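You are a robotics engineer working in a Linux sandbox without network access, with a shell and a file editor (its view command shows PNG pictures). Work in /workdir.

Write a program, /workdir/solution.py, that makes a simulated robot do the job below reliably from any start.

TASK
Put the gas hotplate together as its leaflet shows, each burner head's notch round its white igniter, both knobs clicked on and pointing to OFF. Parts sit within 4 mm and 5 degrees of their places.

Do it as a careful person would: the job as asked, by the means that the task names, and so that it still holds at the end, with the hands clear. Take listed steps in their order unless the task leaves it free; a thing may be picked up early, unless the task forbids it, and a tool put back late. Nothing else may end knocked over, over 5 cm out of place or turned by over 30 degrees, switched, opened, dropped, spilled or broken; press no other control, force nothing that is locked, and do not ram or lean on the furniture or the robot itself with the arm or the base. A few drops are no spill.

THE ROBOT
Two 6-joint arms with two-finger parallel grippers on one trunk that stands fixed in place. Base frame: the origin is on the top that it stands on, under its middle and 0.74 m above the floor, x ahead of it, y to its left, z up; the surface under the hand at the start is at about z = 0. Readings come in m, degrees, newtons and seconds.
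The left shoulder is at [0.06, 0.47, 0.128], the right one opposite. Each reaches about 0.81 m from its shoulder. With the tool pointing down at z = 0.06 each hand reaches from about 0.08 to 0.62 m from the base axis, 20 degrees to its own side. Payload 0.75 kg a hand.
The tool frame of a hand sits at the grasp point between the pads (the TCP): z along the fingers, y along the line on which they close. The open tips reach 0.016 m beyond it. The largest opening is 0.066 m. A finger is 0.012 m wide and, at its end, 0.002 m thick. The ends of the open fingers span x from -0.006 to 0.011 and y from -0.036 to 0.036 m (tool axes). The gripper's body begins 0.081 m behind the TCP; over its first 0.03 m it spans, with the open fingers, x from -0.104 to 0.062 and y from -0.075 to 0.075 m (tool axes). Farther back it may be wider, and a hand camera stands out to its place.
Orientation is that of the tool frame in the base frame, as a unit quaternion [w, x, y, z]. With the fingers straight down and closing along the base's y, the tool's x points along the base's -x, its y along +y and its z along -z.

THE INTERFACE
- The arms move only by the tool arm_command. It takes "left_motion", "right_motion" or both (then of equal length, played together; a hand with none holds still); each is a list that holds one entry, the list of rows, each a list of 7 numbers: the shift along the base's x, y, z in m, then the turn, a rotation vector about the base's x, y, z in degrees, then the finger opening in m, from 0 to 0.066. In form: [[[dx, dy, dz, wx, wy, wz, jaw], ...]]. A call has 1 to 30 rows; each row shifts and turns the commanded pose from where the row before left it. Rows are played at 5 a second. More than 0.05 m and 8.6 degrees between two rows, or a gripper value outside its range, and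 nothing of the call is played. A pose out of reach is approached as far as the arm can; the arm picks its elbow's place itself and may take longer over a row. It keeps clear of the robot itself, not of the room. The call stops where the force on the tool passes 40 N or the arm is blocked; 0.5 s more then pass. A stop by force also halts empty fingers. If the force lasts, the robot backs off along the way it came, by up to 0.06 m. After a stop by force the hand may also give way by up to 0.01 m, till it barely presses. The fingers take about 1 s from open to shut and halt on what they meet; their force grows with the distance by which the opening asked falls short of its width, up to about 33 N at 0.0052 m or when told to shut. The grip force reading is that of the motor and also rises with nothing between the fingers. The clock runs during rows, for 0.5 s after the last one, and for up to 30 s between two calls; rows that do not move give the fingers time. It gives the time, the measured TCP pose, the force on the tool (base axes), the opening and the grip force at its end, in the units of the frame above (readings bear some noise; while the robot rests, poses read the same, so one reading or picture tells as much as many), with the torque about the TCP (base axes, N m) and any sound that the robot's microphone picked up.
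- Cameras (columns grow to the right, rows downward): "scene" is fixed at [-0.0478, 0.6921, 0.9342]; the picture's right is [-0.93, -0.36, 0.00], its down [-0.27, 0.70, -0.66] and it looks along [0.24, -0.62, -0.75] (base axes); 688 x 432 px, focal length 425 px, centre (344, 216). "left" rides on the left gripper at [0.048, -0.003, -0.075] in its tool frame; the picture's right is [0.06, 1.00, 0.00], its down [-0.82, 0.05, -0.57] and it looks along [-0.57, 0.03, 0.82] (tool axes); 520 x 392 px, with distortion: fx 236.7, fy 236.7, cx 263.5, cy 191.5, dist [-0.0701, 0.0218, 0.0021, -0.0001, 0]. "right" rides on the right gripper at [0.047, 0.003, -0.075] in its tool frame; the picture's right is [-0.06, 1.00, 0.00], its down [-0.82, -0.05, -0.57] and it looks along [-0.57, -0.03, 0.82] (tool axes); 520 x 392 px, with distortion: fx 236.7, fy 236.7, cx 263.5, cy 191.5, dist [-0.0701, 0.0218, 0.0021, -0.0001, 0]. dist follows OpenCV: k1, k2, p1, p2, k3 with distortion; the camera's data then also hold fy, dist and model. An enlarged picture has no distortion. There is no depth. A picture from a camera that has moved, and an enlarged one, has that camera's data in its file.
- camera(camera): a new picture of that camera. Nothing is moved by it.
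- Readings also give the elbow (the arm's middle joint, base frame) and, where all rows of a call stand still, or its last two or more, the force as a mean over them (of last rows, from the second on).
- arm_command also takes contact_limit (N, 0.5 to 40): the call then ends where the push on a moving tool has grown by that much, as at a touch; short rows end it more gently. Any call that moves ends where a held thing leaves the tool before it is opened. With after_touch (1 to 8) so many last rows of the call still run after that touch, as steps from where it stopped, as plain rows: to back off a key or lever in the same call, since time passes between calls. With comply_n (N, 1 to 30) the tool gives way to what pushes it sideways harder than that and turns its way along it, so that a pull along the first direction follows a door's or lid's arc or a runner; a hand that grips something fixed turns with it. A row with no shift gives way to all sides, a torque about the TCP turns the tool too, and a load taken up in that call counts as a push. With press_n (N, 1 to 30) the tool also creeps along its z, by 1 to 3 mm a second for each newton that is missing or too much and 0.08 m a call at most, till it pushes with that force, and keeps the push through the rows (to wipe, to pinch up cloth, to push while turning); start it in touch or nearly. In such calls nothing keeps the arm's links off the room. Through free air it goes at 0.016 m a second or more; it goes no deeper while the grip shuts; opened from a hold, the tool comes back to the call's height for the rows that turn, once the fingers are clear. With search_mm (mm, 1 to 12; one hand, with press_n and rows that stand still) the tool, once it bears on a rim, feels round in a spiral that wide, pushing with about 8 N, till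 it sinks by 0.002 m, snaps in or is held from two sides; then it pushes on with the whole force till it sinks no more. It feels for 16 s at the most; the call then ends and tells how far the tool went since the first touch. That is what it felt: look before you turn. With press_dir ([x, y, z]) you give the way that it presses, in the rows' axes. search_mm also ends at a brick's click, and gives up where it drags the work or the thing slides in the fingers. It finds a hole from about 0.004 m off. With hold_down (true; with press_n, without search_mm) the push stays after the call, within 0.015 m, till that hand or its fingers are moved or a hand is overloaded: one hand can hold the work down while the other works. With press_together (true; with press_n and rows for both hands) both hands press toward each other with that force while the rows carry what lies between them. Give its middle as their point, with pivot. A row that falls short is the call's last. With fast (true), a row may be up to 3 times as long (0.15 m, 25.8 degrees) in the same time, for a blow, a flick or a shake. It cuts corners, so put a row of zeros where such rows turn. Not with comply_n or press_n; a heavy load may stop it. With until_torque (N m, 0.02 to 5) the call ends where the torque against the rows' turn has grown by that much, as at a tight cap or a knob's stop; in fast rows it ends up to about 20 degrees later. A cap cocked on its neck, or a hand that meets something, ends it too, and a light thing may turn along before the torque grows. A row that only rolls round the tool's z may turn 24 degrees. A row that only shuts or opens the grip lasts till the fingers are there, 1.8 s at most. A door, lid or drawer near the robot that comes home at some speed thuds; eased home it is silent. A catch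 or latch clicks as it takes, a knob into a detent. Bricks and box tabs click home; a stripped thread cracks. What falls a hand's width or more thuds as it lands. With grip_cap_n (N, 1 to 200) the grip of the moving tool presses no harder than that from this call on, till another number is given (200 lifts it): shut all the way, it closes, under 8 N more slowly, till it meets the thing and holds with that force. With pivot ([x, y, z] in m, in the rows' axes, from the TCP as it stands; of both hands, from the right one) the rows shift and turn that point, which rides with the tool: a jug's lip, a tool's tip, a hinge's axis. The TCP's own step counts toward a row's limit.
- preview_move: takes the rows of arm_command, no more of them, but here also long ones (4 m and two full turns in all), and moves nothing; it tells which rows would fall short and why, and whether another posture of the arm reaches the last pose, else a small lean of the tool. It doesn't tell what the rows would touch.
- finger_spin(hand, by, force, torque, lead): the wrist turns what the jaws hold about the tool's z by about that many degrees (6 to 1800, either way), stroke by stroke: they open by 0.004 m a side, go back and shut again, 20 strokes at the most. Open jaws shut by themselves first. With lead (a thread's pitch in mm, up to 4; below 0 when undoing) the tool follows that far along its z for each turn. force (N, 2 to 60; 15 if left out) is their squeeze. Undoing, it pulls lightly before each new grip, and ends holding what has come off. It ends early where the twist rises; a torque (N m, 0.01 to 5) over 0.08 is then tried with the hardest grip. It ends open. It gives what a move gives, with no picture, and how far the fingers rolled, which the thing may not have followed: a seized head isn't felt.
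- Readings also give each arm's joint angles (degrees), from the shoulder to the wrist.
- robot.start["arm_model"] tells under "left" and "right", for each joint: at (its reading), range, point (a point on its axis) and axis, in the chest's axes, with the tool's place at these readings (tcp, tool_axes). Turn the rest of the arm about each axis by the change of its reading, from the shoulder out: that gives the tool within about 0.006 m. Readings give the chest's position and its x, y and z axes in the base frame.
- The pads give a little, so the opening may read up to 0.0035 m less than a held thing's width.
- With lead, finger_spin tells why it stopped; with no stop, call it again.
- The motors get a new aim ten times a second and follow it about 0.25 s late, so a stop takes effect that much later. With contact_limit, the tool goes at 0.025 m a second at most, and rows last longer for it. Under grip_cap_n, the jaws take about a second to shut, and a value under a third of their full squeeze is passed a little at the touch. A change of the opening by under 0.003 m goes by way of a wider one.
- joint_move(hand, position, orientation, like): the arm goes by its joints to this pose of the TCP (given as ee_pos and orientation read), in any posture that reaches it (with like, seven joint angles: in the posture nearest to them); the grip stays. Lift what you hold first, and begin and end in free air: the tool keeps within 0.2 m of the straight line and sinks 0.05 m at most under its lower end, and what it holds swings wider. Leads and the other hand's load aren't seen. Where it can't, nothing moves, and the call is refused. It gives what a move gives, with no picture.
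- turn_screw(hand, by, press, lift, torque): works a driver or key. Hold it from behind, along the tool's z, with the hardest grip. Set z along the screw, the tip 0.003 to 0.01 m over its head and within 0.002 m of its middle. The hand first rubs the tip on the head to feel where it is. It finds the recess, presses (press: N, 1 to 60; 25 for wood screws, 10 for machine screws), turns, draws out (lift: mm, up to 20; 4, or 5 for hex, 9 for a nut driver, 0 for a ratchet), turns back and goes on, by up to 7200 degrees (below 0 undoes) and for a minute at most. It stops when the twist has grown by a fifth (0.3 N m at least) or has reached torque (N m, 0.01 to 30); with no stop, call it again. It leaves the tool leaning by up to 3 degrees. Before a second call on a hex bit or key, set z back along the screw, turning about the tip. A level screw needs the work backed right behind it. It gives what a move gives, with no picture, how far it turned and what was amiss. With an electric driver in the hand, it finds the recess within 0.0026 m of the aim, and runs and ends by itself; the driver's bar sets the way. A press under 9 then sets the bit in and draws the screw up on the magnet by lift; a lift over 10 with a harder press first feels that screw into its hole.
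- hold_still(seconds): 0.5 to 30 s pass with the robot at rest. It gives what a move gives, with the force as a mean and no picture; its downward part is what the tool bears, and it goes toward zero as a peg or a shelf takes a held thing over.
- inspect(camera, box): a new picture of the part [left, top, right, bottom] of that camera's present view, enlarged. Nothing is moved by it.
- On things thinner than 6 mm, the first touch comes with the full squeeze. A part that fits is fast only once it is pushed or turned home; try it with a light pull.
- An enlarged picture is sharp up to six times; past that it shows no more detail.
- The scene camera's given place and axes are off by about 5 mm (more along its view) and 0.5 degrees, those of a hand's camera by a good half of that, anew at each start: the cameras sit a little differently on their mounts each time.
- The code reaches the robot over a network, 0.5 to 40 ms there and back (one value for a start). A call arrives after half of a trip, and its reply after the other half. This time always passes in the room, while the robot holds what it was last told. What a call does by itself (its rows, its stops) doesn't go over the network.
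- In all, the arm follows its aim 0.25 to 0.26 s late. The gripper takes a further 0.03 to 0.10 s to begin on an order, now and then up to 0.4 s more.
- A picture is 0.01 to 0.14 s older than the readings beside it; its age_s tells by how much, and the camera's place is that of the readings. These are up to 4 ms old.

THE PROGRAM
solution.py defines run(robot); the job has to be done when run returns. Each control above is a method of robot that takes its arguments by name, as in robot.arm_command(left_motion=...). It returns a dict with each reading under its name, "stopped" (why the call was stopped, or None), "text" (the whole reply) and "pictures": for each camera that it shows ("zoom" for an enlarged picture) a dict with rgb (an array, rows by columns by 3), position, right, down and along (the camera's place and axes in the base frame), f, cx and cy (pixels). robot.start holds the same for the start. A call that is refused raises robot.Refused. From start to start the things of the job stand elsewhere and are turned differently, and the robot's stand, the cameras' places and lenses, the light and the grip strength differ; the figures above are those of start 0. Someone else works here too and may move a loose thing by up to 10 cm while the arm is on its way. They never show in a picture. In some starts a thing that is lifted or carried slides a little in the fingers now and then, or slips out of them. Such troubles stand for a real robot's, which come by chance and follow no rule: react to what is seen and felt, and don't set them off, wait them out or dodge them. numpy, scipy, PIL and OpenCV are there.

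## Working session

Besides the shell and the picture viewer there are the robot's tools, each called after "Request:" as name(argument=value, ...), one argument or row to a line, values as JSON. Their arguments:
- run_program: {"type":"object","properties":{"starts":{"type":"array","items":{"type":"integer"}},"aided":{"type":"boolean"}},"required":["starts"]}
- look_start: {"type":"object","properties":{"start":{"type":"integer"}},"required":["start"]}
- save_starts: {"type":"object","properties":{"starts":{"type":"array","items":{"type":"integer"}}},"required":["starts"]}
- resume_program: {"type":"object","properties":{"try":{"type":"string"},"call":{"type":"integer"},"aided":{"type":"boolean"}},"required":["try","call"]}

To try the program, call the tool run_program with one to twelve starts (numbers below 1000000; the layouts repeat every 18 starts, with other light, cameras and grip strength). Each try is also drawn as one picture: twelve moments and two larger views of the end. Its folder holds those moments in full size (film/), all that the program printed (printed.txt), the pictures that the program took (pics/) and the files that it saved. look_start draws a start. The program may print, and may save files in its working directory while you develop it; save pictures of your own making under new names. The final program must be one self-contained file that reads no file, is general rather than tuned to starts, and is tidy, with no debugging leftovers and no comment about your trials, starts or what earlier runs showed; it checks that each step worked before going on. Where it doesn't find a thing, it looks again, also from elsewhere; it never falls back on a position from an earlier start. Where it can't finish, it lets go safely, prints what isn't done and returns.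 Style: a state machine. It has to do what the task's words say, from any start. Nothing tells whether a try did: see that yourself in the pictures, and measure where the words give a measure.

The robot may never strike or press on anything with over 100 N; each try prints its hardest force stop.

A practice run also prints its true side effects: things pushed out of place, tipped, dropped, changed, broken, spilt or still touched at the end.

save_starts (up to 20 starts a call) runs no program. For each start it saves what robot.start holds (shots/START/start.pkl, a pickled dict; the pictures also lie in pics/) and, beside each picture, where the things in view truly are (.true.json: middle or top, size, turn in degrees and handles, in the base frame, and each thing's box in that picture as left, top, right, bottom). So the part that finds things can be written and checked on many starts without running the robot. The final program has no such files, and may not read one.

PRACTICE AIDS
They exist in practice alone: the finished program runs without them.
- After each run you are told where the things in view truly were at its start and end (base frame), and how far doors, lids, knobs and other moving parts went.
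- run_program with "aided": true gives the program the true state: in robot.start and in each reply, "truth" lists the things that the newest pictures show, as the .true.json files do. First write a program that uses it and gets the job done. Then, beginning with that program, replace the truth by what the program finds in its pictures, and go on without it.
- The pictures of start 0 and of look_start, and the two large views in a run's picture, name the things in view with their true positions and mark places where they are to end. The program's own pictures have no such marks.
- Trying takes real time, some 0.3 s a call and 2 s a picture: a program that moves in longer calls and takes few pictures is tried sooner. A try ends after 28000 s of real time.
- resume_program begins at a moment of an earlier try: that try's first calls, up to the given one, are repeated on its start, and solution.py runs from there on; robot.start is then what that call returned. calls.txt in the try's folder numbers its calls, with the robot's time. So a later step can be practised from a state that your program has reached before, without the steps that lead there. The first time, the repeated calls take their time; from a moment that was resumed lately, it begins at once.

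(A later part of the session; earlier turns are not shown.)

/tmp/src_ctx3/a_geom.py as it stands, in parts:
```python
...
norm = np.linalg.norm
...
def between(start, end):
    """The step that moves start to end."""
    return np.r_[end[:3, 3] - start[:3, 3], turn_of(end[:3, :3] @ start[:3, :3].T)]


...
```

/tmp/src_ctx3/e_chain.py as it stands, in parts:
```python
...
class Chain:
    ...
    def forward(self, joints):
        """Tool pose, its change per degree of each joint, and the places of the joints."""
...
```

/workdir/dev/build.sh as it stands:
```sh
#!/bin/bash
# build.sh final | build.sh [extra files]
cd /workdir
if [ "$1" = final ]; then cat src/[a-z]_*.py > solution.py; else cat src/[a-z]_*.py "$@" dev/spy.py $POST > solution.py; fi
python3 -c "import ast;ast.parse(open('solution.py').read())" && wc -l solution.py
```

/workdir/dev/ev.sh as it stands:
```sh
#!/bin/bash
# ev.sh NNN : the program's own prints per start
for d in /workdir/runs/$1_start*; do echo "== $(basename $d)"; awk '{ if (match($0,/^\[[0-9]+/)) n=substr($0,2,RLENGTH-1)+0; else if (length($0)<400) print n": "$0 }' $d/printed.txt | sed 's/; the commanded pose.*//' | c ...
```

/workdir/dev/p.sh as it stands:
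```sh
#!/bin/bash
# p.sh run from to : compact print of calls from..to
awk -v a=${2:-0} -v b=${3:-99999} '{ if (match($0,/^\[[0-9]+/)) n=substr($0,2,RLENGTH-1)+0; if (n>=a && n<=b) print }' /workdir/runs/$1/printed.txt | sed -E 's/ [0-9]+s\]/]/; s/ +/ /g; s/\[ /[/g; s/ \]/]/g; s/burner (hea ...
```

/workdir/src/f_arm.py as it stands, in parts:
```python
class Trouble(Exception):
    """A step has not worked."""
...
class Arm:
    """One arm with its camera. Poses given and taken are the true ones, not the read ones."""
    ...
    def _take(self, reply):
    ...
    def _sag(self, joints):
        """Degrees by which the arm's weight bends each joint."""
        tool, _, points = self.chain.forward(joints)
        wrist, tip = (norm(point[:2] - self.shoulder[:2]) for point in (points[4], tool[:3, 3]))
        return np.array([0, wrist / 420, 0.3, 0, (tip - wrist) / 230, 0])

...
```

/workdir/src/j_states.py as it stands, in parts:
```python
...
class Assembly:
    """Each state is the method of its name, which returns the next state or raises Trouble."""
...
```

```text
truly, at the end (base frame, m): drip pan middle [0.37, -0.051, 0.063], turned -11.0 degrees; burner head middle [0.37, 0.122, 0.072], turned -91.0 degrees; burner cap middle [0.37, 0.121, 0.084], turned -128.0 degrees; small grate middle [0.37, 0.123, 0.078], turned -90.0 degrees; burner head middle [0.37, -0.053, 0.072], turned -91.0 degrees; burner cap middle [0.37, -0.052, 0.084], turned 77.0 degrees; small grate middle [0.37, -0.053, 0.078], turned -90.0 degrees; red knob middle [0.262, -0.053, 0.08], turned -90.0 degrees; coffee filter ring middle [0.355, -0.795, 0.013], turned -90.0 degrees; coffee basket middle [0.405, -0.915, 0.023], turned -90.0 degrees; linen tray middle [0.375, 0.92, 0.023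], turned 0.0 degrees; pump stem middle [0.285, -0.985, 0.08], turned -90.0 degrees
                                                                                                                                                                                                                                                                                                                                                                                                                                                                                                                                                                                                                                                                                                                                                                                                                                                                                                                                                                                                                                                                                                                                                                                                                                                                                                                                                                                                                                                                                                                                                                                                                                                                                                                                                                                                                                                                                                                                                                                                                                                                                                                                                                                                                                                                                                                                                                                                            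                                                                                                                                                                                      .

start 114: the program ran to its end; ended at 1538 s after 1218 calls; force stops 0; side effects: none; picture: runs/021_start114/film.png
truly, at the start (base frame, m): drip pan middle [0.578, 0.313, 0.01], turned 43.0 degrees; burner head middle [0.552, 0.459, 0.01], turned 112.0 degrees; burner cap middle [0.215, 0.478, 0.008], turned 83.0 degrees; small grate middle [0.439, -0.297, 0.021], turned -82.0 degrees; drip pan middle [0.2, 0.315, 0.01], turned -134.0 degrees; burner head middle [0.342, 0.402, 0.01], turned 50.0 degrees; burner cap middle [0.542, -0.5, 0.008], turned 6.0 degrees; small grate middle [0.252, -0.342, 0.021], turned 93.0 degrees; red knob middle [0.59, -0.372, 0.014], turned 19.0 degrees; red knob middle [0.311, -0.524, 0.014], turned 155.0 degrees; gas hotplate middle [0.349, -0.015, 0.039], turned -90.0 degrees; hotplate leaflet middle [0.636, -0.002, 0.133], turned -89.0 degrees
truly, at the end (base frame, m): drip pan middle [0.368, -0.102, 0.063], turned 11.0 degrees; burner head middle [0.37, 0.073, 0.072], turned -91.0 degrees; burner cap middle [0.371, 0.072, 0.084], turned 38.0 degrees; small grate middle [0.369, 0.074, 0.078], turned -90.0 degrees; drip pan middle [0.37, 0.072, 0.063], turned -132.0 degrees; burner head middle [0.37, -0.103, 0.072], turned -90.0 degrees; burner cap middle [0.371, -0.104, 0.084], turned 51.0 degrees; small grate middle [0.369, -0.104, 0.078], turned -180.0 degrees; red knob middle [0.262, 0.073, 0.08], turned -90.0 degrees; red knob middle [0.262, -0.103, 0.08], turned -90.0 degrees; coffee filter ring middle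 [0.355, -0.845, 0.013], turned -90.0 degrees; linen tray middle [0.375, 0.87, 0.023], turned 0.0 degrees; coffee basket middle [0.405, -0.965, 0.023], turned -90.0 degrees
                                                                                                                                                                                                                                                                                                                                                                                                                                                                                                                                                                                                                                                                                                                                                                                                                                                                                                                                                                                                                                                                                                                                                                                                                                                                                                                                                                                                                                                                                                                                                                                                                                                                                                                                                                                                                                                                                                                                                                                                                                                                                                                                                                                                                                                                                                                   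                                                                                                                                                                                                                                                                               .
```

```bash
cd /workdir; dev/ev.sh 021 | grep -v real | tr '\n' ' ' | sed 's/==/\n/g'; echo; for d in runs/021_*; do echo -n $(basename $d) $(grep -c "APPROACH " $d/printed.txt) "; "; done; echo; python3 dev/inserts.py 021 | grep -E "lowers|INSERT"; W=200 dev/p.sh 021_start113 1075 1200 | grep -E "knob|pan|FINISH|CHECK"
```

```text
 021_start100 113: APPROACH: the drip pan is not where it was 
 021_start101 483: APPROACH: the burner cap is not where it was 
 021_start102 
 021_start104 
 021_start105 
 021_start106 223: APPROACH: the drip pan is not where it was 
 021_start107 
 021_start108 755: APPROACH: the grate is not where it was 
 021_start110 
 021_start112 
 021_start113 
 021_start114 928: APPROACH: the knob is not where it was 
021_start100 16 ; 021_start101 14 ; 021_start102 15 ; 021_start104 13 ; 021_start105 14 ; 021_start106 15 ; 021_start107 13 ; 021_start108 14 ; 021_start110 14 ; 021_start112 13 ; 021_start113 13 ; 021_start114 15 ; 
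pan 24 lowers [ 0 24] []
  near INSERT 20 xy [0.8 1.4 1.5] z [-1.  -0.6  0. ] tilt [0.3 0.7 1.2] yaw 0.25
   far INSERT 4 xy [1.  1.1 1.1] z [-1.4 -0.8 -0.2] tilt [0.8 1.  1.1] yaw 0.24
head 27 lowers [ 0 17  5  0  1  3  1] [('021_start104', '438', 'WITHDRAW'), ('021_start104', '504', 'WITHDRAW'), ('021_start112', '486', 'WITHDRAW')]
  near INSERT 27 xy [0.9 1.7 2.3] z [-11.3  -0.2   0.4] tilt [0.6 1.  1.2] yaw 0.5
cap 24 lowers [ 0 22  1  0  0  1] []
  near INSERT 24 xy [0.8 1.5 1.6] z [-0.6  0.7  1.6] tilt [0.4 1.5 4. ] yaw 0.45
grate5 25 lowers [ 0 24  0  0  0  0  1] [('021_start104', '962', 'WITHDRAW')]
  near INSERT 24 xy [0.9 1.8 2.2] z [-6.8 -0.4  0.5] tilt [0.3 0.4 0.9] yaw 0.46
   far INSERT 1 xy [1.3 1.3 1.3] z [-1.3 -1.3 -1.3] tilt [1.2 1.2 1.2] yaw 0.15
knob 25 lowers [ 0 21  3  0  0  0  1] [('021_start112', '943', 'WITHDRAW')]
  near INSERT 24 xy [0.7 1.8 2.3] z [-8.2  0.1  0.7] tilt [0.3 0.7 1.1] yaw 0.34
   far INSERT 1 xy [0.4 0.4 0.4] z [-0.2 -0.2 -0.2] tilt [0.4 0.4 0.4] yaw 0.26
[1077] meas pan sup 0.9 233 at [366.9 124.7 52.2] yaw -14.8 tilt 0.4 d [-0. 0.2 -1. -0.2 -0.2 -0.] | T [-2.2 1.7 -0.8] yaw 0.0 tilt 0
[1081] meas knob sup 0.98 165 at [258.5 123.7 63.7] yaw 0.8 tilt 0.1 d [-0.9 -0.2 -1.1 0.1 -0.2 0.4] | T [-3.6 0.7 -2.8] yaw 0.8 tilt 0
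[1085] meas pan sup 0.94 228 at [366.9 124.6 52.5] yaw -14.8 tilt 0.3 d [0. 0.2 -0.7 -0.4 -0.2 -0.] | T [-2.1 1.6 -0.5] yaw 0.0 tilt 0
[1089] meas knob sup 0.9 124 at [260.1 -52.1 65.2] yaw 0.9 tilt 0.8 d [-0.3 0.1 0. -0.1 0.6 0.7] | T [-1.7 1. -1.3] yaw 0.9 tilt 0
[1093] meas pan sup 0.93 237 at [367.9 -50.2 52.6] yaw 45.2 tilt 0.1 d [-0. -0.2 -0.1 0. -0. -0.] | T [-2.1 0.8 -0.4] yaw 0.0 tilt 0
[1096] meas knob sup 0.97 96 at [259.9 -52.4 64.7] yaw 1.2 tilt 0.4 d [-0.6 -0.2 -0.4 0.3 0.5 0.9] | T [-2. 0.6 -1.8] yaw 1.2 tilt 0
[1100] meas pan sup 0.94 234 at [367.9 -50. 52.6] yaw 45.2 tilt 0.3 d [-0. -0. -0.2 -0.2 -0.1 -0.] | T [-2.1 1. -0.4] yaw 0.0 tilt 0
[1104] meas knob sup 0.98 179 at [259.9 -51.9 64.5] yaw 0.1 tilt 0.3 d [-0.6 0.3 -0.6 0.3 0. -0.1] | T [-2.2 1.1 -2.] yaw 0.1 tilt 0
[1108] meas pan sup 0.92 229 at [367.9 -50.1 52.6] yaw 45.2 tilt 0.1 d [-0. -0.1 -0.2 0.1 -0. 0.] | T [-2.1 0.9 -0.4] yaw 0.0 tilt 0
[1109] FINISH
```

View /workdir/runs/021_start113/film.png

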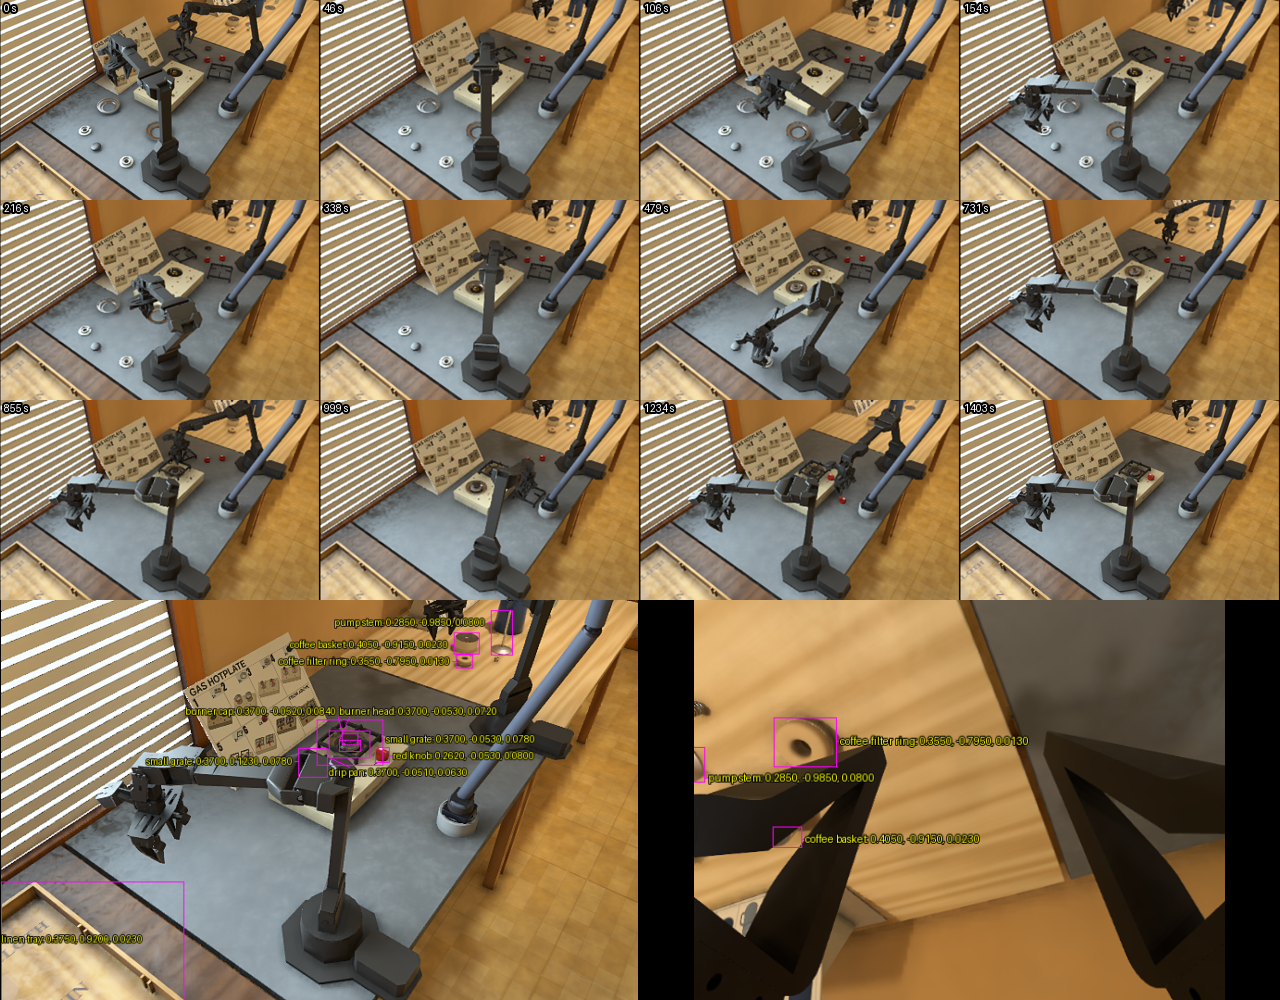

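```bash
cd /workdir; W=240 dev/p.sh 021_start104 362 545 | grep -v -E "grip vs|rise" | sed -E 's/(lower [^ ]+) .*(( [^ ]+){6} stray)/\1 ..\2/'; grep calib runs/021_start104/printed.txt | sed -E 's/ +/ /g'
```

```text
[363] lower 13.5/2 .. 8.3/2 6.9/2 5.0/2 3.7/2 0.3/1 0.1/2 stray 2.5
[372] load head True sup 0.92 0.92 1 at [532.6 396.6 20.9] d [-0.2 0.2 0.2 0.5 0.2 0.3] | T [-3.3 3.5 -4.1] yaw 0.5 tilt 0
[372] CARRY
[375] PUT_DOWN
[376] load head True sup 0.93 0.93 1 at [100.5 70.2 98.5] d [0.1 0. -0.1 -0. -0.2 0.] | T [-2.7 0.1 0.5] yaw 0.0 tilt 1
[391] lower 20.5/2 .. 16.0/2 15.5/2 13.4/1 12.1/2 10.7/4 10.6/11 stray 1.02
[391] miss [-0.46 1.05 -0.72 0.35 0. -0.17] gap 38.7
[391] RELEASE
[398] VERIFY
[400] meas head sup 0.96 300 at [103. 69.6 0.5] yaw -29.1 tilt 0.4 d [1. -0.4 0.5 -0.2 -0.4 0.8] | T [-3. -0.4 0.5] yaw -0.1 tilt 0
[400] off target [1. -0.4 0.5 -0.2 -0.4 0.8] seated 0
[400] CHOOSE
[401] plate moved False sup 0.83 1434 [0.86 1.04 -0.68 0.02 0.08 0.04]
[401] APPROACH head right burner -1 from [103. 70. 1.] to [318. -51. 62.] cost 2.87 lean 0 yaws -44 -15
[407] meas head sup 0.96 312 at [103.6 73.3 -0.4] yaw -28.9 tilt 0.2 d [0.6 3.7 -0.9 0.1 0.1 0.2] | T [-2.4 3.3 -0.4] yaw 0.1 tilt 0
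[411] meas head sup 0.95 311 at [103.7 73.2 -0.4] yaw -28.8 tilt 0.1 d [0.1 -0.1 0. -0.1 -0. 0.1] | T [-2.3 3.3 -0.4] yaw 0.2 tilt 0
[416] meas head sup 0.92 305 at [103.5 73.3 -0.2] yaw -28.8 tilt 0.1 d [-0.2 0.1 0.2 -0.1 0. 0.] | T [-2.5 3.4 -0.2] yaw 0.2 tilt 0
[416] GRASP
[427] lower 9.9/0 6.3/2 5.2/2 4.1/1 2.7/2 0.1/2 stray 2.48
[436] load head True sup 0.92 0.92 1 at [104. 74.8 26.1] d [0.4 -1. 0.3 -0.1 -0.3 0.2] | T [-2. 2.8 0.1] yaw 0.4 tilt 0
[436] CARRY
[438] ALIGN
[440] load head True sup 0.93 0.93 1 at [316.8 -49.3 108.3] d [0. -0. -0. 0.1 0.1 0.1] | T [-2.1 2.7 -0.7] yaw 0.1 tilt 1
[440] bearings True sup 0.87 800 [0.38 -0.55 0.15 -0.03 -0.01 -0.11]
[446] load head True sup 0.92 0.92 1 at [317.9 -48.9 91.9] d [-0. -0. -0.1 -0.1 0. 0.] | T [-2.2 2. -0.1] yaw 0.1 tilt 1
[446] bearings True sup 0.89 712 [-0.06 -0.29 0.16 -0.02 -0.01 -0.02]
[452] load head True sup 0.9 0.9 1 at [318.5 -49.5 82.4] d [0. -0. 0. -0. -0.1 0.] | T [-2.6 1.4 -0.6] yaw 0.1 tilt 1
[452] bearings True sup 0.89 599 [0.08 -0.06 -0.04 0.04 0.04 0.01]
[460] miss [-0.86 -0.9 -16.97 -0.43 0.58 -0.25] gap 37.3
[460] INSERT
[466] lower 20.9/1 16.3/1 14.3/1 13.7/10 stray 3.83
[472] lower 13.7/5 13.8/7 stray 0.14
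[486] lower 15.3/0 15.2/6 stray 0.09
[495] lower 16.1/0 16.0/0 15.2/3 14.9/10 stray 1.13
[501] lower 15.4/-0 15.3/7 stray 0.8
[501] miss [0.76 -0.09 -11.28 -0.59 -0.32 0.12] gap 37.3
[501] WITHDRAW
[504] ALIGN
[506] load head True sup 0.9 0.9 1 at [316.5 -50.1 91.9] d [0. -0. -0. -0.1 -0.1 -0.1] | T [-1.4 1.9 -0.1] yaw -0.2 tilt 0
[506] bearings True sup 0.88 687 [-0.41 -0.11 0.1 -0.02 -0.07 0.02]
[510] load head True sup 0.91 0.91 1 at [317.7 -49.5 96.] d [-0. 0. -0. 0.1 0. 0.1] | T [-2.3 1.5 -0.] yaw 0.3 tilt 0
[510] bearings True sup 0.89 713 [0.4 0.13 -0.18 -0.01 -0.01 -0.03]
[516] load head True sup 0.9 0.9 1 at [317.8 -49.8 81.9] d [0.1 -0. 0.1 0. -0.1 -0.] | T [-2.2 2. -0.1] yaw 0.0 tilt 1
[516] bearings True sup 0.89 591 [-0.1 -0.16 0.02 0.02 0.04 -0.03]
[524] miss [-0.08 -0.62 -17.15 -1.07 0.48 0.13] gap 37.3
[524] INSERT
[532] lower 21.1/0 17.5/1 16.2/1 15.8/2 14.5/4 14.2/8 stray 1.85
[538] lower 14.0/5 14.0/7 stray 0.0
[50 101s] calib 14 miss 0.61 plate [317.97 36.99 64. 0. 0. 0.06] (array([ 0.2, 0.4, 0.1, -1.6, 1.1, 1.4]), array([-2.4, -1.2, 2.7, 0.1, 0.1, -0.1])) (array([-0.5, 0. , -0. , 1.2, 0.8, -4.5]), array([ 0.7, -0.5, -2.8, -0.1, -0. , -0.1]))
```

```bash
cd /workdir/dev; cat steps.py; python3 steps.py 021_start104 453 490 | cut -c1-200
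```

```text
from core import *
import sys
run,a,b=sys.argv[1],int(sys.argv[2]),int(sys.argv[3])
L,P=load(run)
class R: start=pickle.load(open(f"../shots/{int(run.split('start')[1])%18}/start.pkl",'rb'))
for side in['left','right']:
    arm=Arm(R,side)
    for e in L[:b]:
        if e['call']=='arm_command' and side+'_motion' in e['args']:
            prev=arm.joints; t0=cmd=arm.tool
            for r in e['args'][side+'_motion'][0]: cmd=moved(cmd,np.r_[np.array(r[:3])*1000,r[3:6]])
            arm._take(e); qc=arm.chain.solve(cmd,arm.joints)
            if e['n']>=a: print(e['n'],side[0],len(e['args'][side+'_motion'][0]),'cmd',None if qc is None else (qc-prev).round(2),'dq',(arm.joints-prev).round(2),'d',between(t0,arm.tool)[:3].round(1),'F',arm.force.round(1),f'{arm.gap:.1f}')
453 r 3 cmd [-0.05 -0.03  0.01 -0.03  0.71  0.01] dq [-0.    0.11 -0.05  0.02  0.2  -0.01] d [-0.3 -0.4 -0.7] F [-0.1 -0.4  0.2] 37.3
454 r 3 cmd [ 0.12 -0.    0.   -0.07 -0.35  0.05] dq [ 0.03  0.06  0.03 -0.09  0.12  0.05] d [-0.3 -0.5 -0.7] F [-0.1 -1.   0.5] 37.3
455 r 3 cmd [ 0.09 -0.    0.   -0.01 -0.24  0.02] dq [ 0.08  0.14  0.04 -0.07 -0.33  0.09] d [ 0.1  1.  -1.4] F [ 0.2 -0.4  0.7] 37.3
456 r 3 cmd [ 0.04 -0.    0.    0.04 -0.04 -0.09] dq [ 0.09 -0.04  0.12 -0.   -0.08  0.09] d [-0.8  0.2 -0.3] F [0.7 1.  1.3] 37.3
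457 r 3 cmd [-0.06  0.   -0.    0.02 -0.11 -0.11] dq [ 0.02  0.06 -0.06 -0.04  0.11  0.03] d [-0.1 -0.1 -0.2] F [-0.3 -0.6  0.5] 37.3
458 r 3 cmd [-0.07  0.   -0.    0.04 -0.13 -0.13] dq [ 0.01  0.03 -0.   -0.   -0.02  0.01] d [-0.   0.1 -0.2] F [-0.7 -1.7 -0. ] 37.3
459 r 3 cmd [-0.05  0.   -0.    0.04 -0.11 -0.13] dq [-0.    0.    0.01 -0.   -0.02  0.  ] d [ 0.   0.  -0.1] F [-1.6 -3.4 -0.3] 37.3
460 r 3 cmd [-0.05  0.   -0.    0.04 -0.11 -0.13] dq [ 0.02  0.01  0.04 -0.2  -0.5  -0.29] d [ 1.2  1.1 -0.3] F [0.6 0.8 0.8] 37.3
461 r 4 cmd [-0.07  0.24  0.89  0.21 -0.04  0.23] dq [-0.05 -0.01  0.92  0.18 -0.1   0.16] d [-2.1 -3.2 -4.7] F [0.7 1.3 1.2] 37.3
462 r 3 cmd [-0.03  0.11  0.21  0.06 -0.95 -0.09] dq [-0.09  0.21  0.03  0.15 -0.31 -0.11] d [ 0.6  0.6 -2. ] F [-0.9 -1.8  0.9] 37.3
463 r 3 cmd [ 0.06  0.1   0.21 -0.05 -0.73  0.03] dq [-0.09  0.1  -0.06  0.09 -0.26  0.  ] d [ 1.   0.7 -0.6] F [-1.  -2.7  9.7] 37.3
464 r 3 cmd [-0.   -0.06 -0.14  0.    0.2  -0.  ] dq [-0.01 -0.01  0.04  0.   -0.03 -0.01] d [ 0.  -0.1 -0.1] F [-1.4 -3.8  8.4] 37.3
465 r 3 cmd [-0.   -0.06 -0.14  0.    0.2  -0.  ] dq [0. 0. 0. 0. 0. 0.] d [0. 0. 0.] F [-2.3 -4.8  5.4] 37.3
466 r 3 cmd [-0.   -0.06 -0.14  0.    0.2  -0.  ] dq [-0.02 -0.01  0.01  0.   -0.   -0.02] d [ 0.1 -0.1  0. ] F [-2.6 -5.4  3.4] 37.3
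467 r 3 cmd [ 0.13 -0.   -0.   -0.08 -0.21  0.04] dq [ 0.15 -0.09  0.13 -0.33 -0.17 -0.02] d [-0.1  0.1  0.1] F [-2.8 -5.5  3.3] 37.3
468 r 3 cmd [ 0.01 -0.    0.    0.33 -0.19  0.07] dq [ 0.01  0.02 -0.03 -0.    0.01  0.25] d [-0.   0.1 -0. ] F [-2.  -6.1  5.1] 37.3
469 r 3 cmd [ 0.02 -0.   -0.    0.13 -0.17 -0.16] dq [-0.09  0.06 -0.1   0.23  0.12 -0.39] d [-0. -0.  0.] F [-3.8 -9.6  4.6] 37.3
470 r 3 cmd [-0.    0.13  0.21  0.   -0.29 -0.  ] dq [-0.02 -0.05  0.07  0.04 -0.12  0.1 ] d [0.1 0.1 0.1] F [-3.5 -9.1  7.1] 37.3
471 r 3 cmd [-0.   -0.06 -0.14  0.    0.2  -0.  ] dq [0. 0. 0. 0. 0. 0.] d [0. 0. 0.] F [-2.1 -6.7  7.9] 37.3
472 r 3 cmd [-0.   -0.06 -0.14  0.    0.2  -0.  ] dq [ 0.   -0.   -0.01  0.    0.02 -0.  ] d [-0.  -0.   0.1] F [ -4.6 -10.4   4.2] 37.3
473 r 3 cmd [ 0.01 -0.   -0.   -0.09 -0.23  0.02] dq [-0.    0.03 -0.05 -0.    0.02  0.34] d [ 0.1  0.1 -0. ] F [-1.9 -6.1  8.8] 37.3
474 r 3 cmd [ 0.03 -0.   -0.   -0.09 -0.21 -0.24] dq [-0.   -0.01 -0.01  0.    0.01 -0.34] d [ 0.  -0.   0.1] F [-3.8 -9.   8.3] 37.3
475 r 3 cmd [ 0.02 -0.   -0.   -0.04 -0.21  0.03] dq [-0.01 -0.06  0.1   0.04 -0.15 -0.15] d [0.  0.1 0. ] F [-3.8 -8.6 12.3] 37.3
476 r 3 cmd [-0.   -0.06 -0.14  0.    0.2  -0.  ] dq [ 0.04 -0.03  0.04 -0.11 -0.05  0.09] d [-0.  -0.   0.1] F [-3.8 -8.9 10.3] 37.3
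477 r 3 cmd [-0.   -0.06 -0.14  0.    0.2  -0.  ] dq [-0.    0.02 -0.06  0.    0.04 -0.  ] d [0.1 0.1 0.1] F [-4.4 -9.6  7.9] 37.3
478 r 3 cmd [-0.   -0.06 -0.14  0.    0.2  -0.  ] dq [-0.02  0.01 -0.06  0.    0.05 -0.02] d [0.2 0.  0.2] F [ -4.5 -10.1   5.8] 37.3
479 r 3 cmd [ 0.   -0.06 -0.14  0.    0.2  -0.  ] dq [-0.02 -0.06  0.06  0.04 -0.11 -0.03] d [0.1 0.1 0.2] F [ -4.7 -11.1   3.2] 37.3
480 r 3 cmd [ 0.13 -0.    0.   -0.   -0.15  0.26] dq [ 0.05  0.01 -0.05 -0.11  0.    0.18] d [0.1 0.2 0.2] F [ -4.9 -11.9   2.3] 37.3
481 r 3 cmd [ 0.11 -0.    0.    0.1  -0.1   0.07] dq [-0.02  0.01 -0.07 -0.    0.07  0.21] d [0.2 0.  0.3] F [ -5.5 -13.3   1.3] 37.3
482 r 3 cmd [ 0.13 -0.    0.    0.05 -0.08 -0.13] dq [ 0.    0.04 -0.1  -0.    0.07  0.23] d [0.1 0.2 0.2] F [ -5.8 -14.8   0.2] 37.3
483 r 3 cmd [ 0.13  0.11  0.22  0.03 -0.33 -0.24] dq [ 0.05 -0.01  0.02 -0.11 -0.05  0.08] d [-0.   0.1 -0. ] F [ -2.8 -11.8   6.3] 37.3
484 r 3 cmd [-0.   -0.06 -0.14  0.    0.2  -0.  ] dq [0. 0. 0. 0. 0. 0.] d [0. 0. 0.] F [ -3.4 -12.8   7.2] 37.3
485 r 3 cmd [ 0.   -0.06 -0.14  0.    0.2  -0.  ] dq [-0.01 -0.02  0.03 -0.   -0.01 -0.01] d [ 0.  -0.1  0. ] F [ -1.7 -10.    6.3] 37.3
486 r 3 cmd [-0.   -0.06 -0.14  0.    0.2  -0.  ] dq [-0.  0. -0.  0. -0. -0.] d [ 0.  0. -0.] F [ -2.4 -10.8   3.9] 37.3
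487 r 3 cmd [ 0.13 -0.    0.    0.11  0.62 -0.26] dq [-0.01  0.05 -0.25  0.18  0.38 -0.5 ] d [-0.6  0.1  0.8] F [ -2.7 -12.   -2.8] 37.3
488 r 3 cmd [ 0.11 -0.    0.    0.01  0.16  0.26] dq [ 0.02  0.01 -0.01 -0.    0.01  0.02] d [-0.1  0.1 -0. ] F [ -2.  -11.   -1.6] 37.3
489 r 3 cmd [ 0.1  -0.    0.    0.01  0.16  0.09] dq [ 0.03  0.07 -0.11 -0.04  0.15  0.03] d [-0.1 -0.  -0. ] F [ 0.2 -8.2  0.2] 37.3
490 r 3 cmd [ 0.08  0.15  0.21  0.04 -0.56  0.07] dq [ 0.03  0.    0.02 -0.   -0.02  0.14] d [-0.2  0.1 -0.1] F [-0.2 -9.5  0.5] 37.3
```

```bash
cd /workdir/dev; ls x_*.py; cat > x_drop2.py <<'EOF'


# dev: drops injected while carrying
_RNG = np.random.default_rng()
_DROP = {'armed': False, 'count': 0}
_carry = Assembly.carry
def _carry_drop(self):
    _DROP['armed'] = _RNG.random() < 0.4 and _DROP['count'] < 7
    try: return _carry(self)
    finally: _DROP['armed'] = False
Assembly.carry = _carry_drop
_play0 = Arm._play
def _play_drop(arm, aims, rest=2):
    if not (_DROP['armed'] and len(aims) > 14): return _play0(arm, aims, rest)
    _DROP['armed'] = False; _DROP['count'] += 1
    k = int(_RNG.integers(1, len(aims) - 4))
    if k > 20:
        _play0(arm, aims[:k - 10], 0); aims = aims[k - 11:]; k = 11
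    tools = [arm.chain.forward(aim - arm._sag(aim))[0] for aim in aims[:k + 6]]
    rows = [[*map(float, between(a, b) / [1000, 1000, 1000, 1, 1, 1]), 0.0 if i < k else min(arm.gap + 5, 66) / 1000] for i, (a, b) in enumerate(zip(tools, tools[1:]))]
    for r in rows:
        s = max(1, norm(r[3:6]) / 8.4); r[3:6] = [v / s for v in r[3:6]]
    arm._take(arm.robot.arm_command(**{f"{arm.side}_motion": [rows]})); arm.lag = np.zeros(6)
    raise Trouble("INJECTED DROP")
Arm._play = _play_drop
EOF
cd ..; dev/build.sh dev/x_drop2.py
```

```text
x_foot.py
x_hold.py
x_probe.py
x_redo.py
x_survey.py
2233 solution.py
```

Request:
run_program(
  starts=[120,121,122,123,124,125,126,127,128,129],
  aided=true,
)

```text
start 120: the program ran to its end; ended at 2124 s after 1617 calls; force stops 0; side effects: none; picture: runs/022_start120/film.png
truly, at the start (base frame, m): drip pan middle [0.422, 0.252, 0.01], turned -87.0 degrees; burner head middle [0.585, 0.421, 0.01], turned -115.0 degrees; burner cap middle [0.31, 0.3, 0.008], turned 152.0 degrees; small grate middle [0.414, -0.355, 0.021], turned -88.0 degrees; drip pan middle [0.306, 0.47, 0.01], turned 90.0 degrees; burner head middle [0.479, 0.493, 0.01], turned 16.0 degrees; burner cap middle [0.245, -0.486, 0.008], turned -102.0 degrees; small grate middle [0.237, -0.336, 0.021], turned -171.0 degrees; red knob middle [0.468, -0.495, 0.014], turned -19.0 degrees; red knob middle [0.333, -0.471, 0.014], turned -164.0 degrees; gas hotplate middle [0.348, -0.015, 0.039], turned -90.0 degrees; hotplate leaflet middle [0.63, 0.106, 0.133], turned -87.0 degrees
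truly, at the end (base frame, m): drip pan middle [0.371, -0.103, 0.063], turned -79.0 degrees; burner head middle [0.37, 0.073, 0.072], turned -90.0 degrees; burner cap middle [0.371, 0.072, 0.084], turned 138.0 degrees; small grate middle [0.37, -0.103, 0.078], turned 0.0 degrees; drip pan middle [0.372, 0.073, 0.063], turned 27.0 degrees; burner head middle [0.37, -0.103, 0.072], turned -89.0 degrees; burner cap middle [0.371, -0.103, 0.084], turned -102.0 degrees; small grate middle [0.369, 0.073, 0.078], turned 0.0 degrees; red knob middle [0.262, -0.103, 0.08], turned -89.0 degrees; red knob middle [0.262, 0.073, 0.08], turned -90.0 degrees; coffee filter ring middle [0.355, -0.845, 0.013], turned -90.0 degrees; linen tray middle [0.375, 0.87, 0.023], turned 0.0 degrees; coffee basket middle [0.405, -0.965, 0.023], turned -90.0 degrees
                                                                                                                                                                                                                                                                                                                                                                                                                                                                                                                                                                                                                                                                                                                                                                                                                                                                                                                                                                                                                                                                                                                                                                                                                                                                                                                                                                                                                                                                                                                                                                                                         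                                                                                                                                                                                                                                                                                                                                                                                                                                                                                                                                                                                                                                                                                                                                                                                                                                                                                                                                                                                         .

start 121: the program ran to its end; ended at 1985 s after 1523 calls; force stops 0; side effects: none; picture: runs/022_start121/film.png
truly, at the start (base frame, m): drip pan middle [0.384, 0.325, 0.01], turned -64.0 degrees; burner head middle [0.242, 0.351, 0.01], turned -129.0 degrees; burner cap middle [0.422, 0.534, 0.008], turned -43.0 degrees; small grate middle [0.469, -0.352, 0.021], turned 6.0 degrees; drip pan middle [0.626, 0.289, 0.01], turned 147.0 degrees; burner head middle [0.332, 0.513, 0.01], turned -176.0 degrees; burner cap middle [0.592, -0.34, 0.008], turned -178.0 degrees; small grate middle [0.233, -0.366, 0.021], turned 80.0 degrees; red knob middle [0.399, -0.47, 0.014], turned 168.0 degrees; red knob middle [0.418, -0.548, 0.014], turned 119.0 degrees; gas hotplate middle [0.348, -0.015, 0.039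], turned -90.0 degrees; hotplate leaflet middle [0.61, -0.04, 0.133], turned -96.0 degrees; coffee filter ring middle [0.355, -0.845, 0.013], turned -90.0 degrees
truly, at the end (base frame, m): drip pan middle [0.37, 0.072, 0.063], turned -70.0 degrees; burner head middle [0.37, -0.103, 0.072], turned -91.0 degrees; burner cap middle [0.371, 0.072, 0.084], turned -104.0 degrees; small grate middle [0.369, -0.103, 0.078], turned 0.0 degrees; drip pan middle [0.369, -0.101, 0.063], turned 122.0 degrees; burner head middle [0.37, 0.072, 0.072], turned -90.0 degrees; burner cap middle [0.371, -0.103, 0.084], turned -118.0 degrees; small grate middle [0.369, 0.074, 0.078], turned 90.0 degrees; red knob middle [0.262, 0.073, 0.08], turned -90.0 degrees; red knob middle [0.262, -0.103, 0.08], turned -90.0 degrees; coffee filter ring middle [0.355, -0.845, 0.013], turned -90.0 degrees; linen tray middle [0.375, 0.87, 0.023], turned 0.0 degrees; coffee basket middle [0.405, -0.965, 0.023], turned -90.0 degrees
                                                                                                                                                                                                                                                                                                                                                                                                                                                                                                                                                                                                                                                                                                                                                                                                                                                                                                                                                                                                                                                                                                                                                                                                                                                                                                                                                                                                                                  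                                                                                                                                                                                                                                                                                                                                                                                                                                                                                                                                                                                                                                                                                                                                                                                                                                                                                                                                                                                                                                                                                                                                                                .

start 122: the program ran to its end; ended at 2669 s after 2015 calls; force stops 0; side effects: none; picture: runs/022_start122/film.png
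truly, at the start (base frame, m): drip pan middle [0.401, 0.331, 0.01], turned -84.0 degrees; burner head middle [0.536, 0.392, 0.01], turned -163.0 degrees; burner cap middle [0.061, 0.259, 0.008], turned 165.0 degrees; small grate middle [0.412, -0.277, 0.021], turned -89.0 degrees; drip pan middle [0.251, 0.361, 0.01], turned -104.0 degrees; burner head middle [0.435, 0.464, 0.01], turned 40.0 degrees; burner cap middle [0.541, -0.41, 0.008], turned -39.0 degrees; small grate middle [0.222, -0.303, 0.021], turned -98.0 degrees; red knob middle [0.254, -0.48, 0.014], turned -101.0 degrees; red knob middle [0.435, -0.408, 0.014], turned -46.0 degrees; gas hotplate middle [0.298, 0.035, 0.039], turned -90.0 degrees; hotplate leaflet middle [0.579, 0.022, 0.133], turned -89.0 degrees
truly, at the end (base frame, m): drip pan middle [0.322, -0.052, 0.063], turned -123.0 degrees; burner head middle [0.32, -0.052, 0.072], turned -91.0 degrees; burner cap middle [0.322, 0.124, 0.084], turned -38.0 degrees; small grate middle [0.32, 0.124, 0.078], turned 0.0 degrees; drip pan middle [0.32, 0.123, 0.063], turned -146.0 degrees; burner head middle [0.32, 0.123, 0.072], turned -90.0 degrees; burner cap middle [0.32, -0.052, 0.084], turned 5.0 degrees; small grate middle [0.32, -0.053, 0.078], turned -90.0 degrees; red knob middle [0.212, -0.053, 0.08], turned -90.0 degrees; red knob middle [0.212, 0.123, 0.08], turned -90.0 degrees; coffee filter ring middle [0.305, -0.795, 0.013], turned -90.0 degrees; coffee basket middle [0.355, -0.915, 0.023], turned -90.0 degrees; linen tray middle [0.325, 0.92, 0.023], turned 0.0 degrees
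                                                                                                                                                                                                                                                                                                                                                                                                                                                                                                                                                                                                                                                                                                                                                                                                                                                                                                                                                                                                                                                                                                                                                                                                                                                                                                                                                                                                                                                                                                                                                                                                                                                                                                                                                                                                                                                                                                                                                                                                                                                                                                                                                                                                                                                                                                                                                                                                                                                                                                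                                                                                                  .

start 123: the program ran to its end; ended at 2457 s after 1676 calls; force stops 0; side effects: none; picture: runs/022_start123/film.png
truly, at the start (base frame, m): drip pan middle [0.459, 0.263, 0.01], turned -82.0 degrees; burner head middle [0.536, 0.395, 0.01], turned 40.0 degrees; burner cap middle [0.23, 0.462, 0.008], turned -51.0 degrees; small grate middle [0.535, -0.378, 0.021], turned 168.0 degrees; drip pan middle [0.289, 0.336, 0.01], turned 109.0 degrees; burner head middle [0.431, 0.424, 0.01], turned -57.0 degrees; burner cap middle [0.401, -0.277, 0.008], turned 18.0 degrees; small grate middle [0.231, -0.361, 0.021], turned 12.0 degrees; red knob middle [0.238, -0.495, 0.014], turned 106.0 degrees; red knob middle [0.381, -0.436, 0.014], turned -130.0 degrees; gas hotplate middle [0.348, -0.015, 0.039], turned -90.0 degrees; hotplate leaflet middle [0.608, -0.057, 0.133], turned -89.0 degrees
truly, at the end (base frame, m): drip pan middle [0.37, -0.102, 0.063], turned -56.0 degrees; burner head middle [0.37, -0.102, 0.072], turned -89.0 degrees; burner cap middle [0.371, 0.073, 0.084], turned -97.0 degrees; small grate middle [0.37, 0.074, 0.078], turned 90.0 degrees; drip pan middle [0.372, 0.074, 0.063], turned 35.0 degrees; burner head middle [0.37, 0.073, 0.072], turned -89.0 degrees; burner cap middle [0.37, -0.101, 0.084], turned -43.0 degrees; small grate middle [0.369, -0.104, 0.078], turned 0.0 degrees; red knob middle [0.262, 0.073, 0.08], turned -90.0 degrees; red knob middle [0.262, -0.103, 0.08], turned -90.0 degrees; coffee filter ring middle [0.355, -0.845, 0.013], turned -90.0 degrees; linen tray middle [0.375, 0.87, 0.023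], turned 0.0 degrees; coffee basket middle [0.405, -0.965, 0.023], turned -90.0 degrees
                                                                                                                                                                                                                                                                                                                                                                                                                                                                                                                                                                                                                                                                                                                                                                                                                                                                                                                                                                                                                                                                                                                                                                                                                                                                                                                                                                                                                                                                                                                                                                                                                                                                                                                                                                                                                                                                                                                                                                                                                                                                                                                                                                                                                                                                                                                                                                                                       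                                                                                                                                                                                           .

start 124: the program ran to its end; ended at 2704 s after 1861 calls; force stops 0; side effects: none; picture: runs/022_start124/film.png
truly, at the start (base frame, m): drip pan middle [0.44, 0.384, 0.01], turned 177.0 degrees; burner head middle [0.324, 0.35, 0.01], turned 85.0 degrees; burner cap middle [0.334, 0.512, 0.008], turned -154.0 degrees; small grate middle [0.479, -0.326, 0.021], turned -86.0 degrees; drip pan middle [0.15, 0.305, 0.01], turned -74.0 degrees; burner head middle [0.457, 0.521, 0.01], turned -18.0 degrees; burner cap middle [0.498, -0.452, 0.008], turned -60.0 degrees; small grate middle [0.259, -0.303, 0.021], turned -108.0 degrees; red knob middle [0.373, -0.481, 0.014], turned 75.0 degrees; gas hotplate middle [0.348, -0.015, 0.039], turned -90.0 degrees; hotplate leaflet middle [0.587, 0.07, 0.133], turned -90.0 degrees
truly, at the end (base frame, m): drip pan middle [0.371, -0.102, 0.063], turned 124.0 degrees; burner head middle [0.37, 0.073, 0.072], turned -90.0 degrees; burner cap middle [0.371, 0.074, 0.084], turned 134.0 degrees; small grate middle [0.369, -0.104, 0.078], turned -180.0 degrees; drip pan middle [0.371, 0.073, 0.063], turned -73.0 degrees; burner head middle [0.37, -0.102, 0.072], turned -90.0 degrees; burner cap middle [0.371, -0.102, 0.084], turned 89.0 degrees; small grate middle [0.369, 0.074, 0.078], turned 0.0 degrees; red knob middle [0.262, -0.103, 0.08], turned -90.0 degrees; red knob middle [0.262, 0.073, 0.08], turned -90.0 degrees; coffee filter ring middle [0.355, -0.845, 0.013], turned -90.0 degrees; linen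 tray middle [0.375, 0.87, 0.023], turned 0.0 degrees; coffee basket middle [0.405, -0.965, 0.023], turned -90.0 degrees
                                                                                                                                                                                                                                                                                                                                                                                                                                                                                                                                                                                                                                                                                                                                                                                                                                                                                                                                                                                                                                                                                                                                                                                                                                                                                                                                                                                                                                                                                                                                                                                                                                                                                                                                                                                                                                                                                                                                                                                                                                                                                                                                                                                                                                                                                                                                                                       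                                                                                                                                                                                                                           .

start 125: the program ran to its end; ended at 1731 s after 1344 calls; force stops 0; side effects: none; picture: runs/022_start125/film.png
truly, at the start (base frame, m): drip pan middle [0.46, 0.339, 0.01], turned -76.0 degrees; burner head middle [0.666, 0.382, 0.01], turned 69.0 degrees; burner cap middle [0.278, 0.474, 0.008], turned 168.0 degrees; small grate middle [0.497, -0.304, 0.021], turned -160.0 degrees; drip pan middle [0.187, 0.338, 0.01], turned 15.0 degrees; burner head middle [0.367, 0.483, 0.01], turned 111.0 degrees; burner cap middle [0.379, -0.442, 0.008], turned -125.0 degrees; small grate middle [0.153, -0.244, 0.021], turned 3.0 degrees; red knob middle [0.503, -0.116, 0.014], turned -92.0 degrees; red knob middle [0.21, -0.407, 0.014], turned 75.0 degrees; gas hotplate middle [0.348, 0.035, 0.039], turned -90.0 degrees; hotplate leaflet middle [0.642, 0.041, 0.133], turned -89.0 degrees
truly, at the end (base frame, m): drip pan middle [0.371, -0.053, 0.063], turned -26.0 degrees; burner head middle [0.37, -0.052, 0.072], turned -89.0 degrees; burner cap middle [0.37, 0.125, 0.084], turned 107.0 degrees; small grate middle [0.37, 0.124, 0.078], turned 0.0 degrees; drip pan middle [0.37, 0.124, 0.063], turned 2.0 degrees; burner head middle [0.37, 0.124, 0.072], turned -92.0 degrees; burner cap middle [0.371, -0.052, 0.084], turned -64.0 degrees; small grate middle [0.369, -0.053, 0.078], turned 0.0 degrees; red knob middle [0.262, -0.053, 0.08], turned -90.0 degrees; red knob middle [0.262, 0.123, 0.08], turned -90.0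 degrees; coffee filter ring middle [0.355, -0.795, 0.013], turned -90.0 degrees; coffee basket middle [0.405, -0.915, 0.023], turned -90.0 degrees; linen tray middle [0.375, 0.92, 0.023], turned 0.0 degrees; pump stem middle [0.285, -0.985, 0.08], turned -90.0 degrees
                                                                                                                                                                                                                                                                                                                                                                                                                                                                                                                                                                                                                                                                                                                                                                                                                                                                                                                                                                                                                                                                                                                                                                                                                                                                                                                                                                                                                                                                                                                                                                                                                                                                                                                                                                                                                                                                                                                                                                                                                                                                                                                                                                                                                  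                                                                                                                                                                                                                                                                                                                                                                                .

start 126: the program ran to its end; ended at 3973 s after 1977 calls; force stops 0; side effects: none; picture: runs/022_start126/film.png
truly, at the start (base frame, m): drip pan middle [0.322, 0.287, 0.01], turned -104.0 degrees; burner head middle [0.559, 0.274, 0.01], turned 105.0 degrees; burner cap middle [0.224, 0.405, 0.008], turned 44.0 degrees; small grate middle [0.466, -0.318, 0.021], turned -85.0 degrees; drip pan middle [0.073, 0.15, 0.01], turned 154.0 degrees; burner head middle [0.432, 0.439, 0.01], turned 114.0 degrees; small grate middle [0.213, -0.3, 0.021], turned -103.0 degrees; red knob middle [0.189, -0.445, 0.014], turned -50.0 degrees; red knob middle [0.334, -0.464, 0.014], turned -134.0 degrees; gas hotplate middle [0.348, -0.015, 0.039], turned -90.0 degrees; hotplate leaflet middle [0.642, -0.011, 0.133], turned -93.0 degrees
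truly, at the end (base frame, m): drip pan middle [0.369, 0.072, 0.063], turned -94.0 degrees; burner head middle [0.37, -0.103, 0.072], turned -90.0 degrees; burner cap middle [0.37, 0.075, 0.084], turned -2.0 degrees; small grate middle [0.369, -0.104, 0.078], turned -90.0 degrees; drip pan middle [0.37, -0.104, 0.063], turned -174.0 degrees; burner head middle [0.37, 0.074, 0.072], turned -92.0 degrees; burner cap middle [0.372, -0.104, 0.084], turned -53.0 degrees; small grate middle [0.369, 0.074, 0.078], turned 90.0 degrees; red knob middle [0.297, -0.279, 0.013], turned -59.0 degrees; red knob middle [0.262, -0.103, 0.08], turned -90.0 degrees; coffee filter ring middle [0.355, -0.845, 0.013], turned -90.0 degrees; linen tray middle [0.375, 0.87, 0.023], turned 0.0 degrees; coffee basket middle [0.405, -0.965, 0.023], turned -90.0 degrees
                                                                                                                                                                                                                                                                                                                                                                                                                                                                                                                                                                                                                                                                                                                                                                                                                                                                                                                                                                                                                                                                                                                                                                                                                                                                                                                                                                                                                                                                                                                                                                                                     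                                                                                                                                                                                                                                                                                                                                                                                                                                                                                                                                                                                                                                                                                                                                                                                                                                                                                                                                                                                             .

start 127: the program ran to its end; ended at 2926 s after 1241 calls; force stops 0; side effects: none; picture: runs/022_start127/film.png
truly, at the start (base frame, m): drip pan middle [0.353, 0.302, 0.01], turned -95.0 degrees; burner head middle [0.589, 0.374, 0.01], turned 69.0 degrees; burner cap middle [0.393, 0.465, 0.008], turned -163.0 degrees; small grate middle [0.415, -0.302, 0.021], turned -105.0 degrees; drip pan middle [0.085, 0.225, 0.01], turned -148.0 degrees; burner head middle [0.193, 0.447, 0.01], turned 179.0 degrees; burner cap middle [0.52, -0.456, 0.008], turned -92.0 degrees; small grate middle [0.081, -0.244, 0.021], turned -2.0 degrees; red knob middle [0.256, -0.409, 0.014], turned 8.0 degrees; red knob middle [0.362, -0.561, 0.014], turned -179.0 degrees; gas hotplate middle [0.349, -0.015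, 0.039], turned -90.0 degrees; hotplate leaflet middle [0.644, -0.049, 0.133], turned -92.0 degrees
truly, at the end (base frame, m): drip pan middle [0.369, 0.072, 0.063], turned -108.0 degrees; burner head middle [0.37, 0.074, 0.072], turned -91.0 degrees; burner cap middle [0.393, 0.465, 0.008], turned -163.0 degrees; small grate middle [0.415, -0.302, 0.021], turned -105.0 degrees; drip pan middle [0.371, -0.103, 0.063], turned -82.0 degrees; burner head middle [0.149, -0.026, 0.01], turned 15.0 degrees; burner cap middle [0.52, -0.456, 0.008], turned -92.0 degrees; small grate middle [0.081, -0.244, 0.021], turned -2.0 degrees; red knob middle [0.362, -0.561, 0.014], turned -179.0 degrees; coffee filter ring middle [0.355, -0.845, 0.013], turned -90.0 degrees; linen tray middle [0.375, 0.87, 0.023], turned 0.0 degrees; coffee basket middle [0.405, -0.965, 0.023], turned -90.0 degrees
                                                                                                                                                                                                                                                                                                                                                                                                                                                                                                                                                                                                                                                                                                                                                                                                                                                                                                                                                                                                                                                                                                                                                                                                                                                                                                                                                                                                                                                                                                                                                        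                                                                                                                                                                                                                                                                                                                                                                                                                                                                                                                                                                                                                                                                                                                                                                                                                                                                                                                                                                                                                                          .

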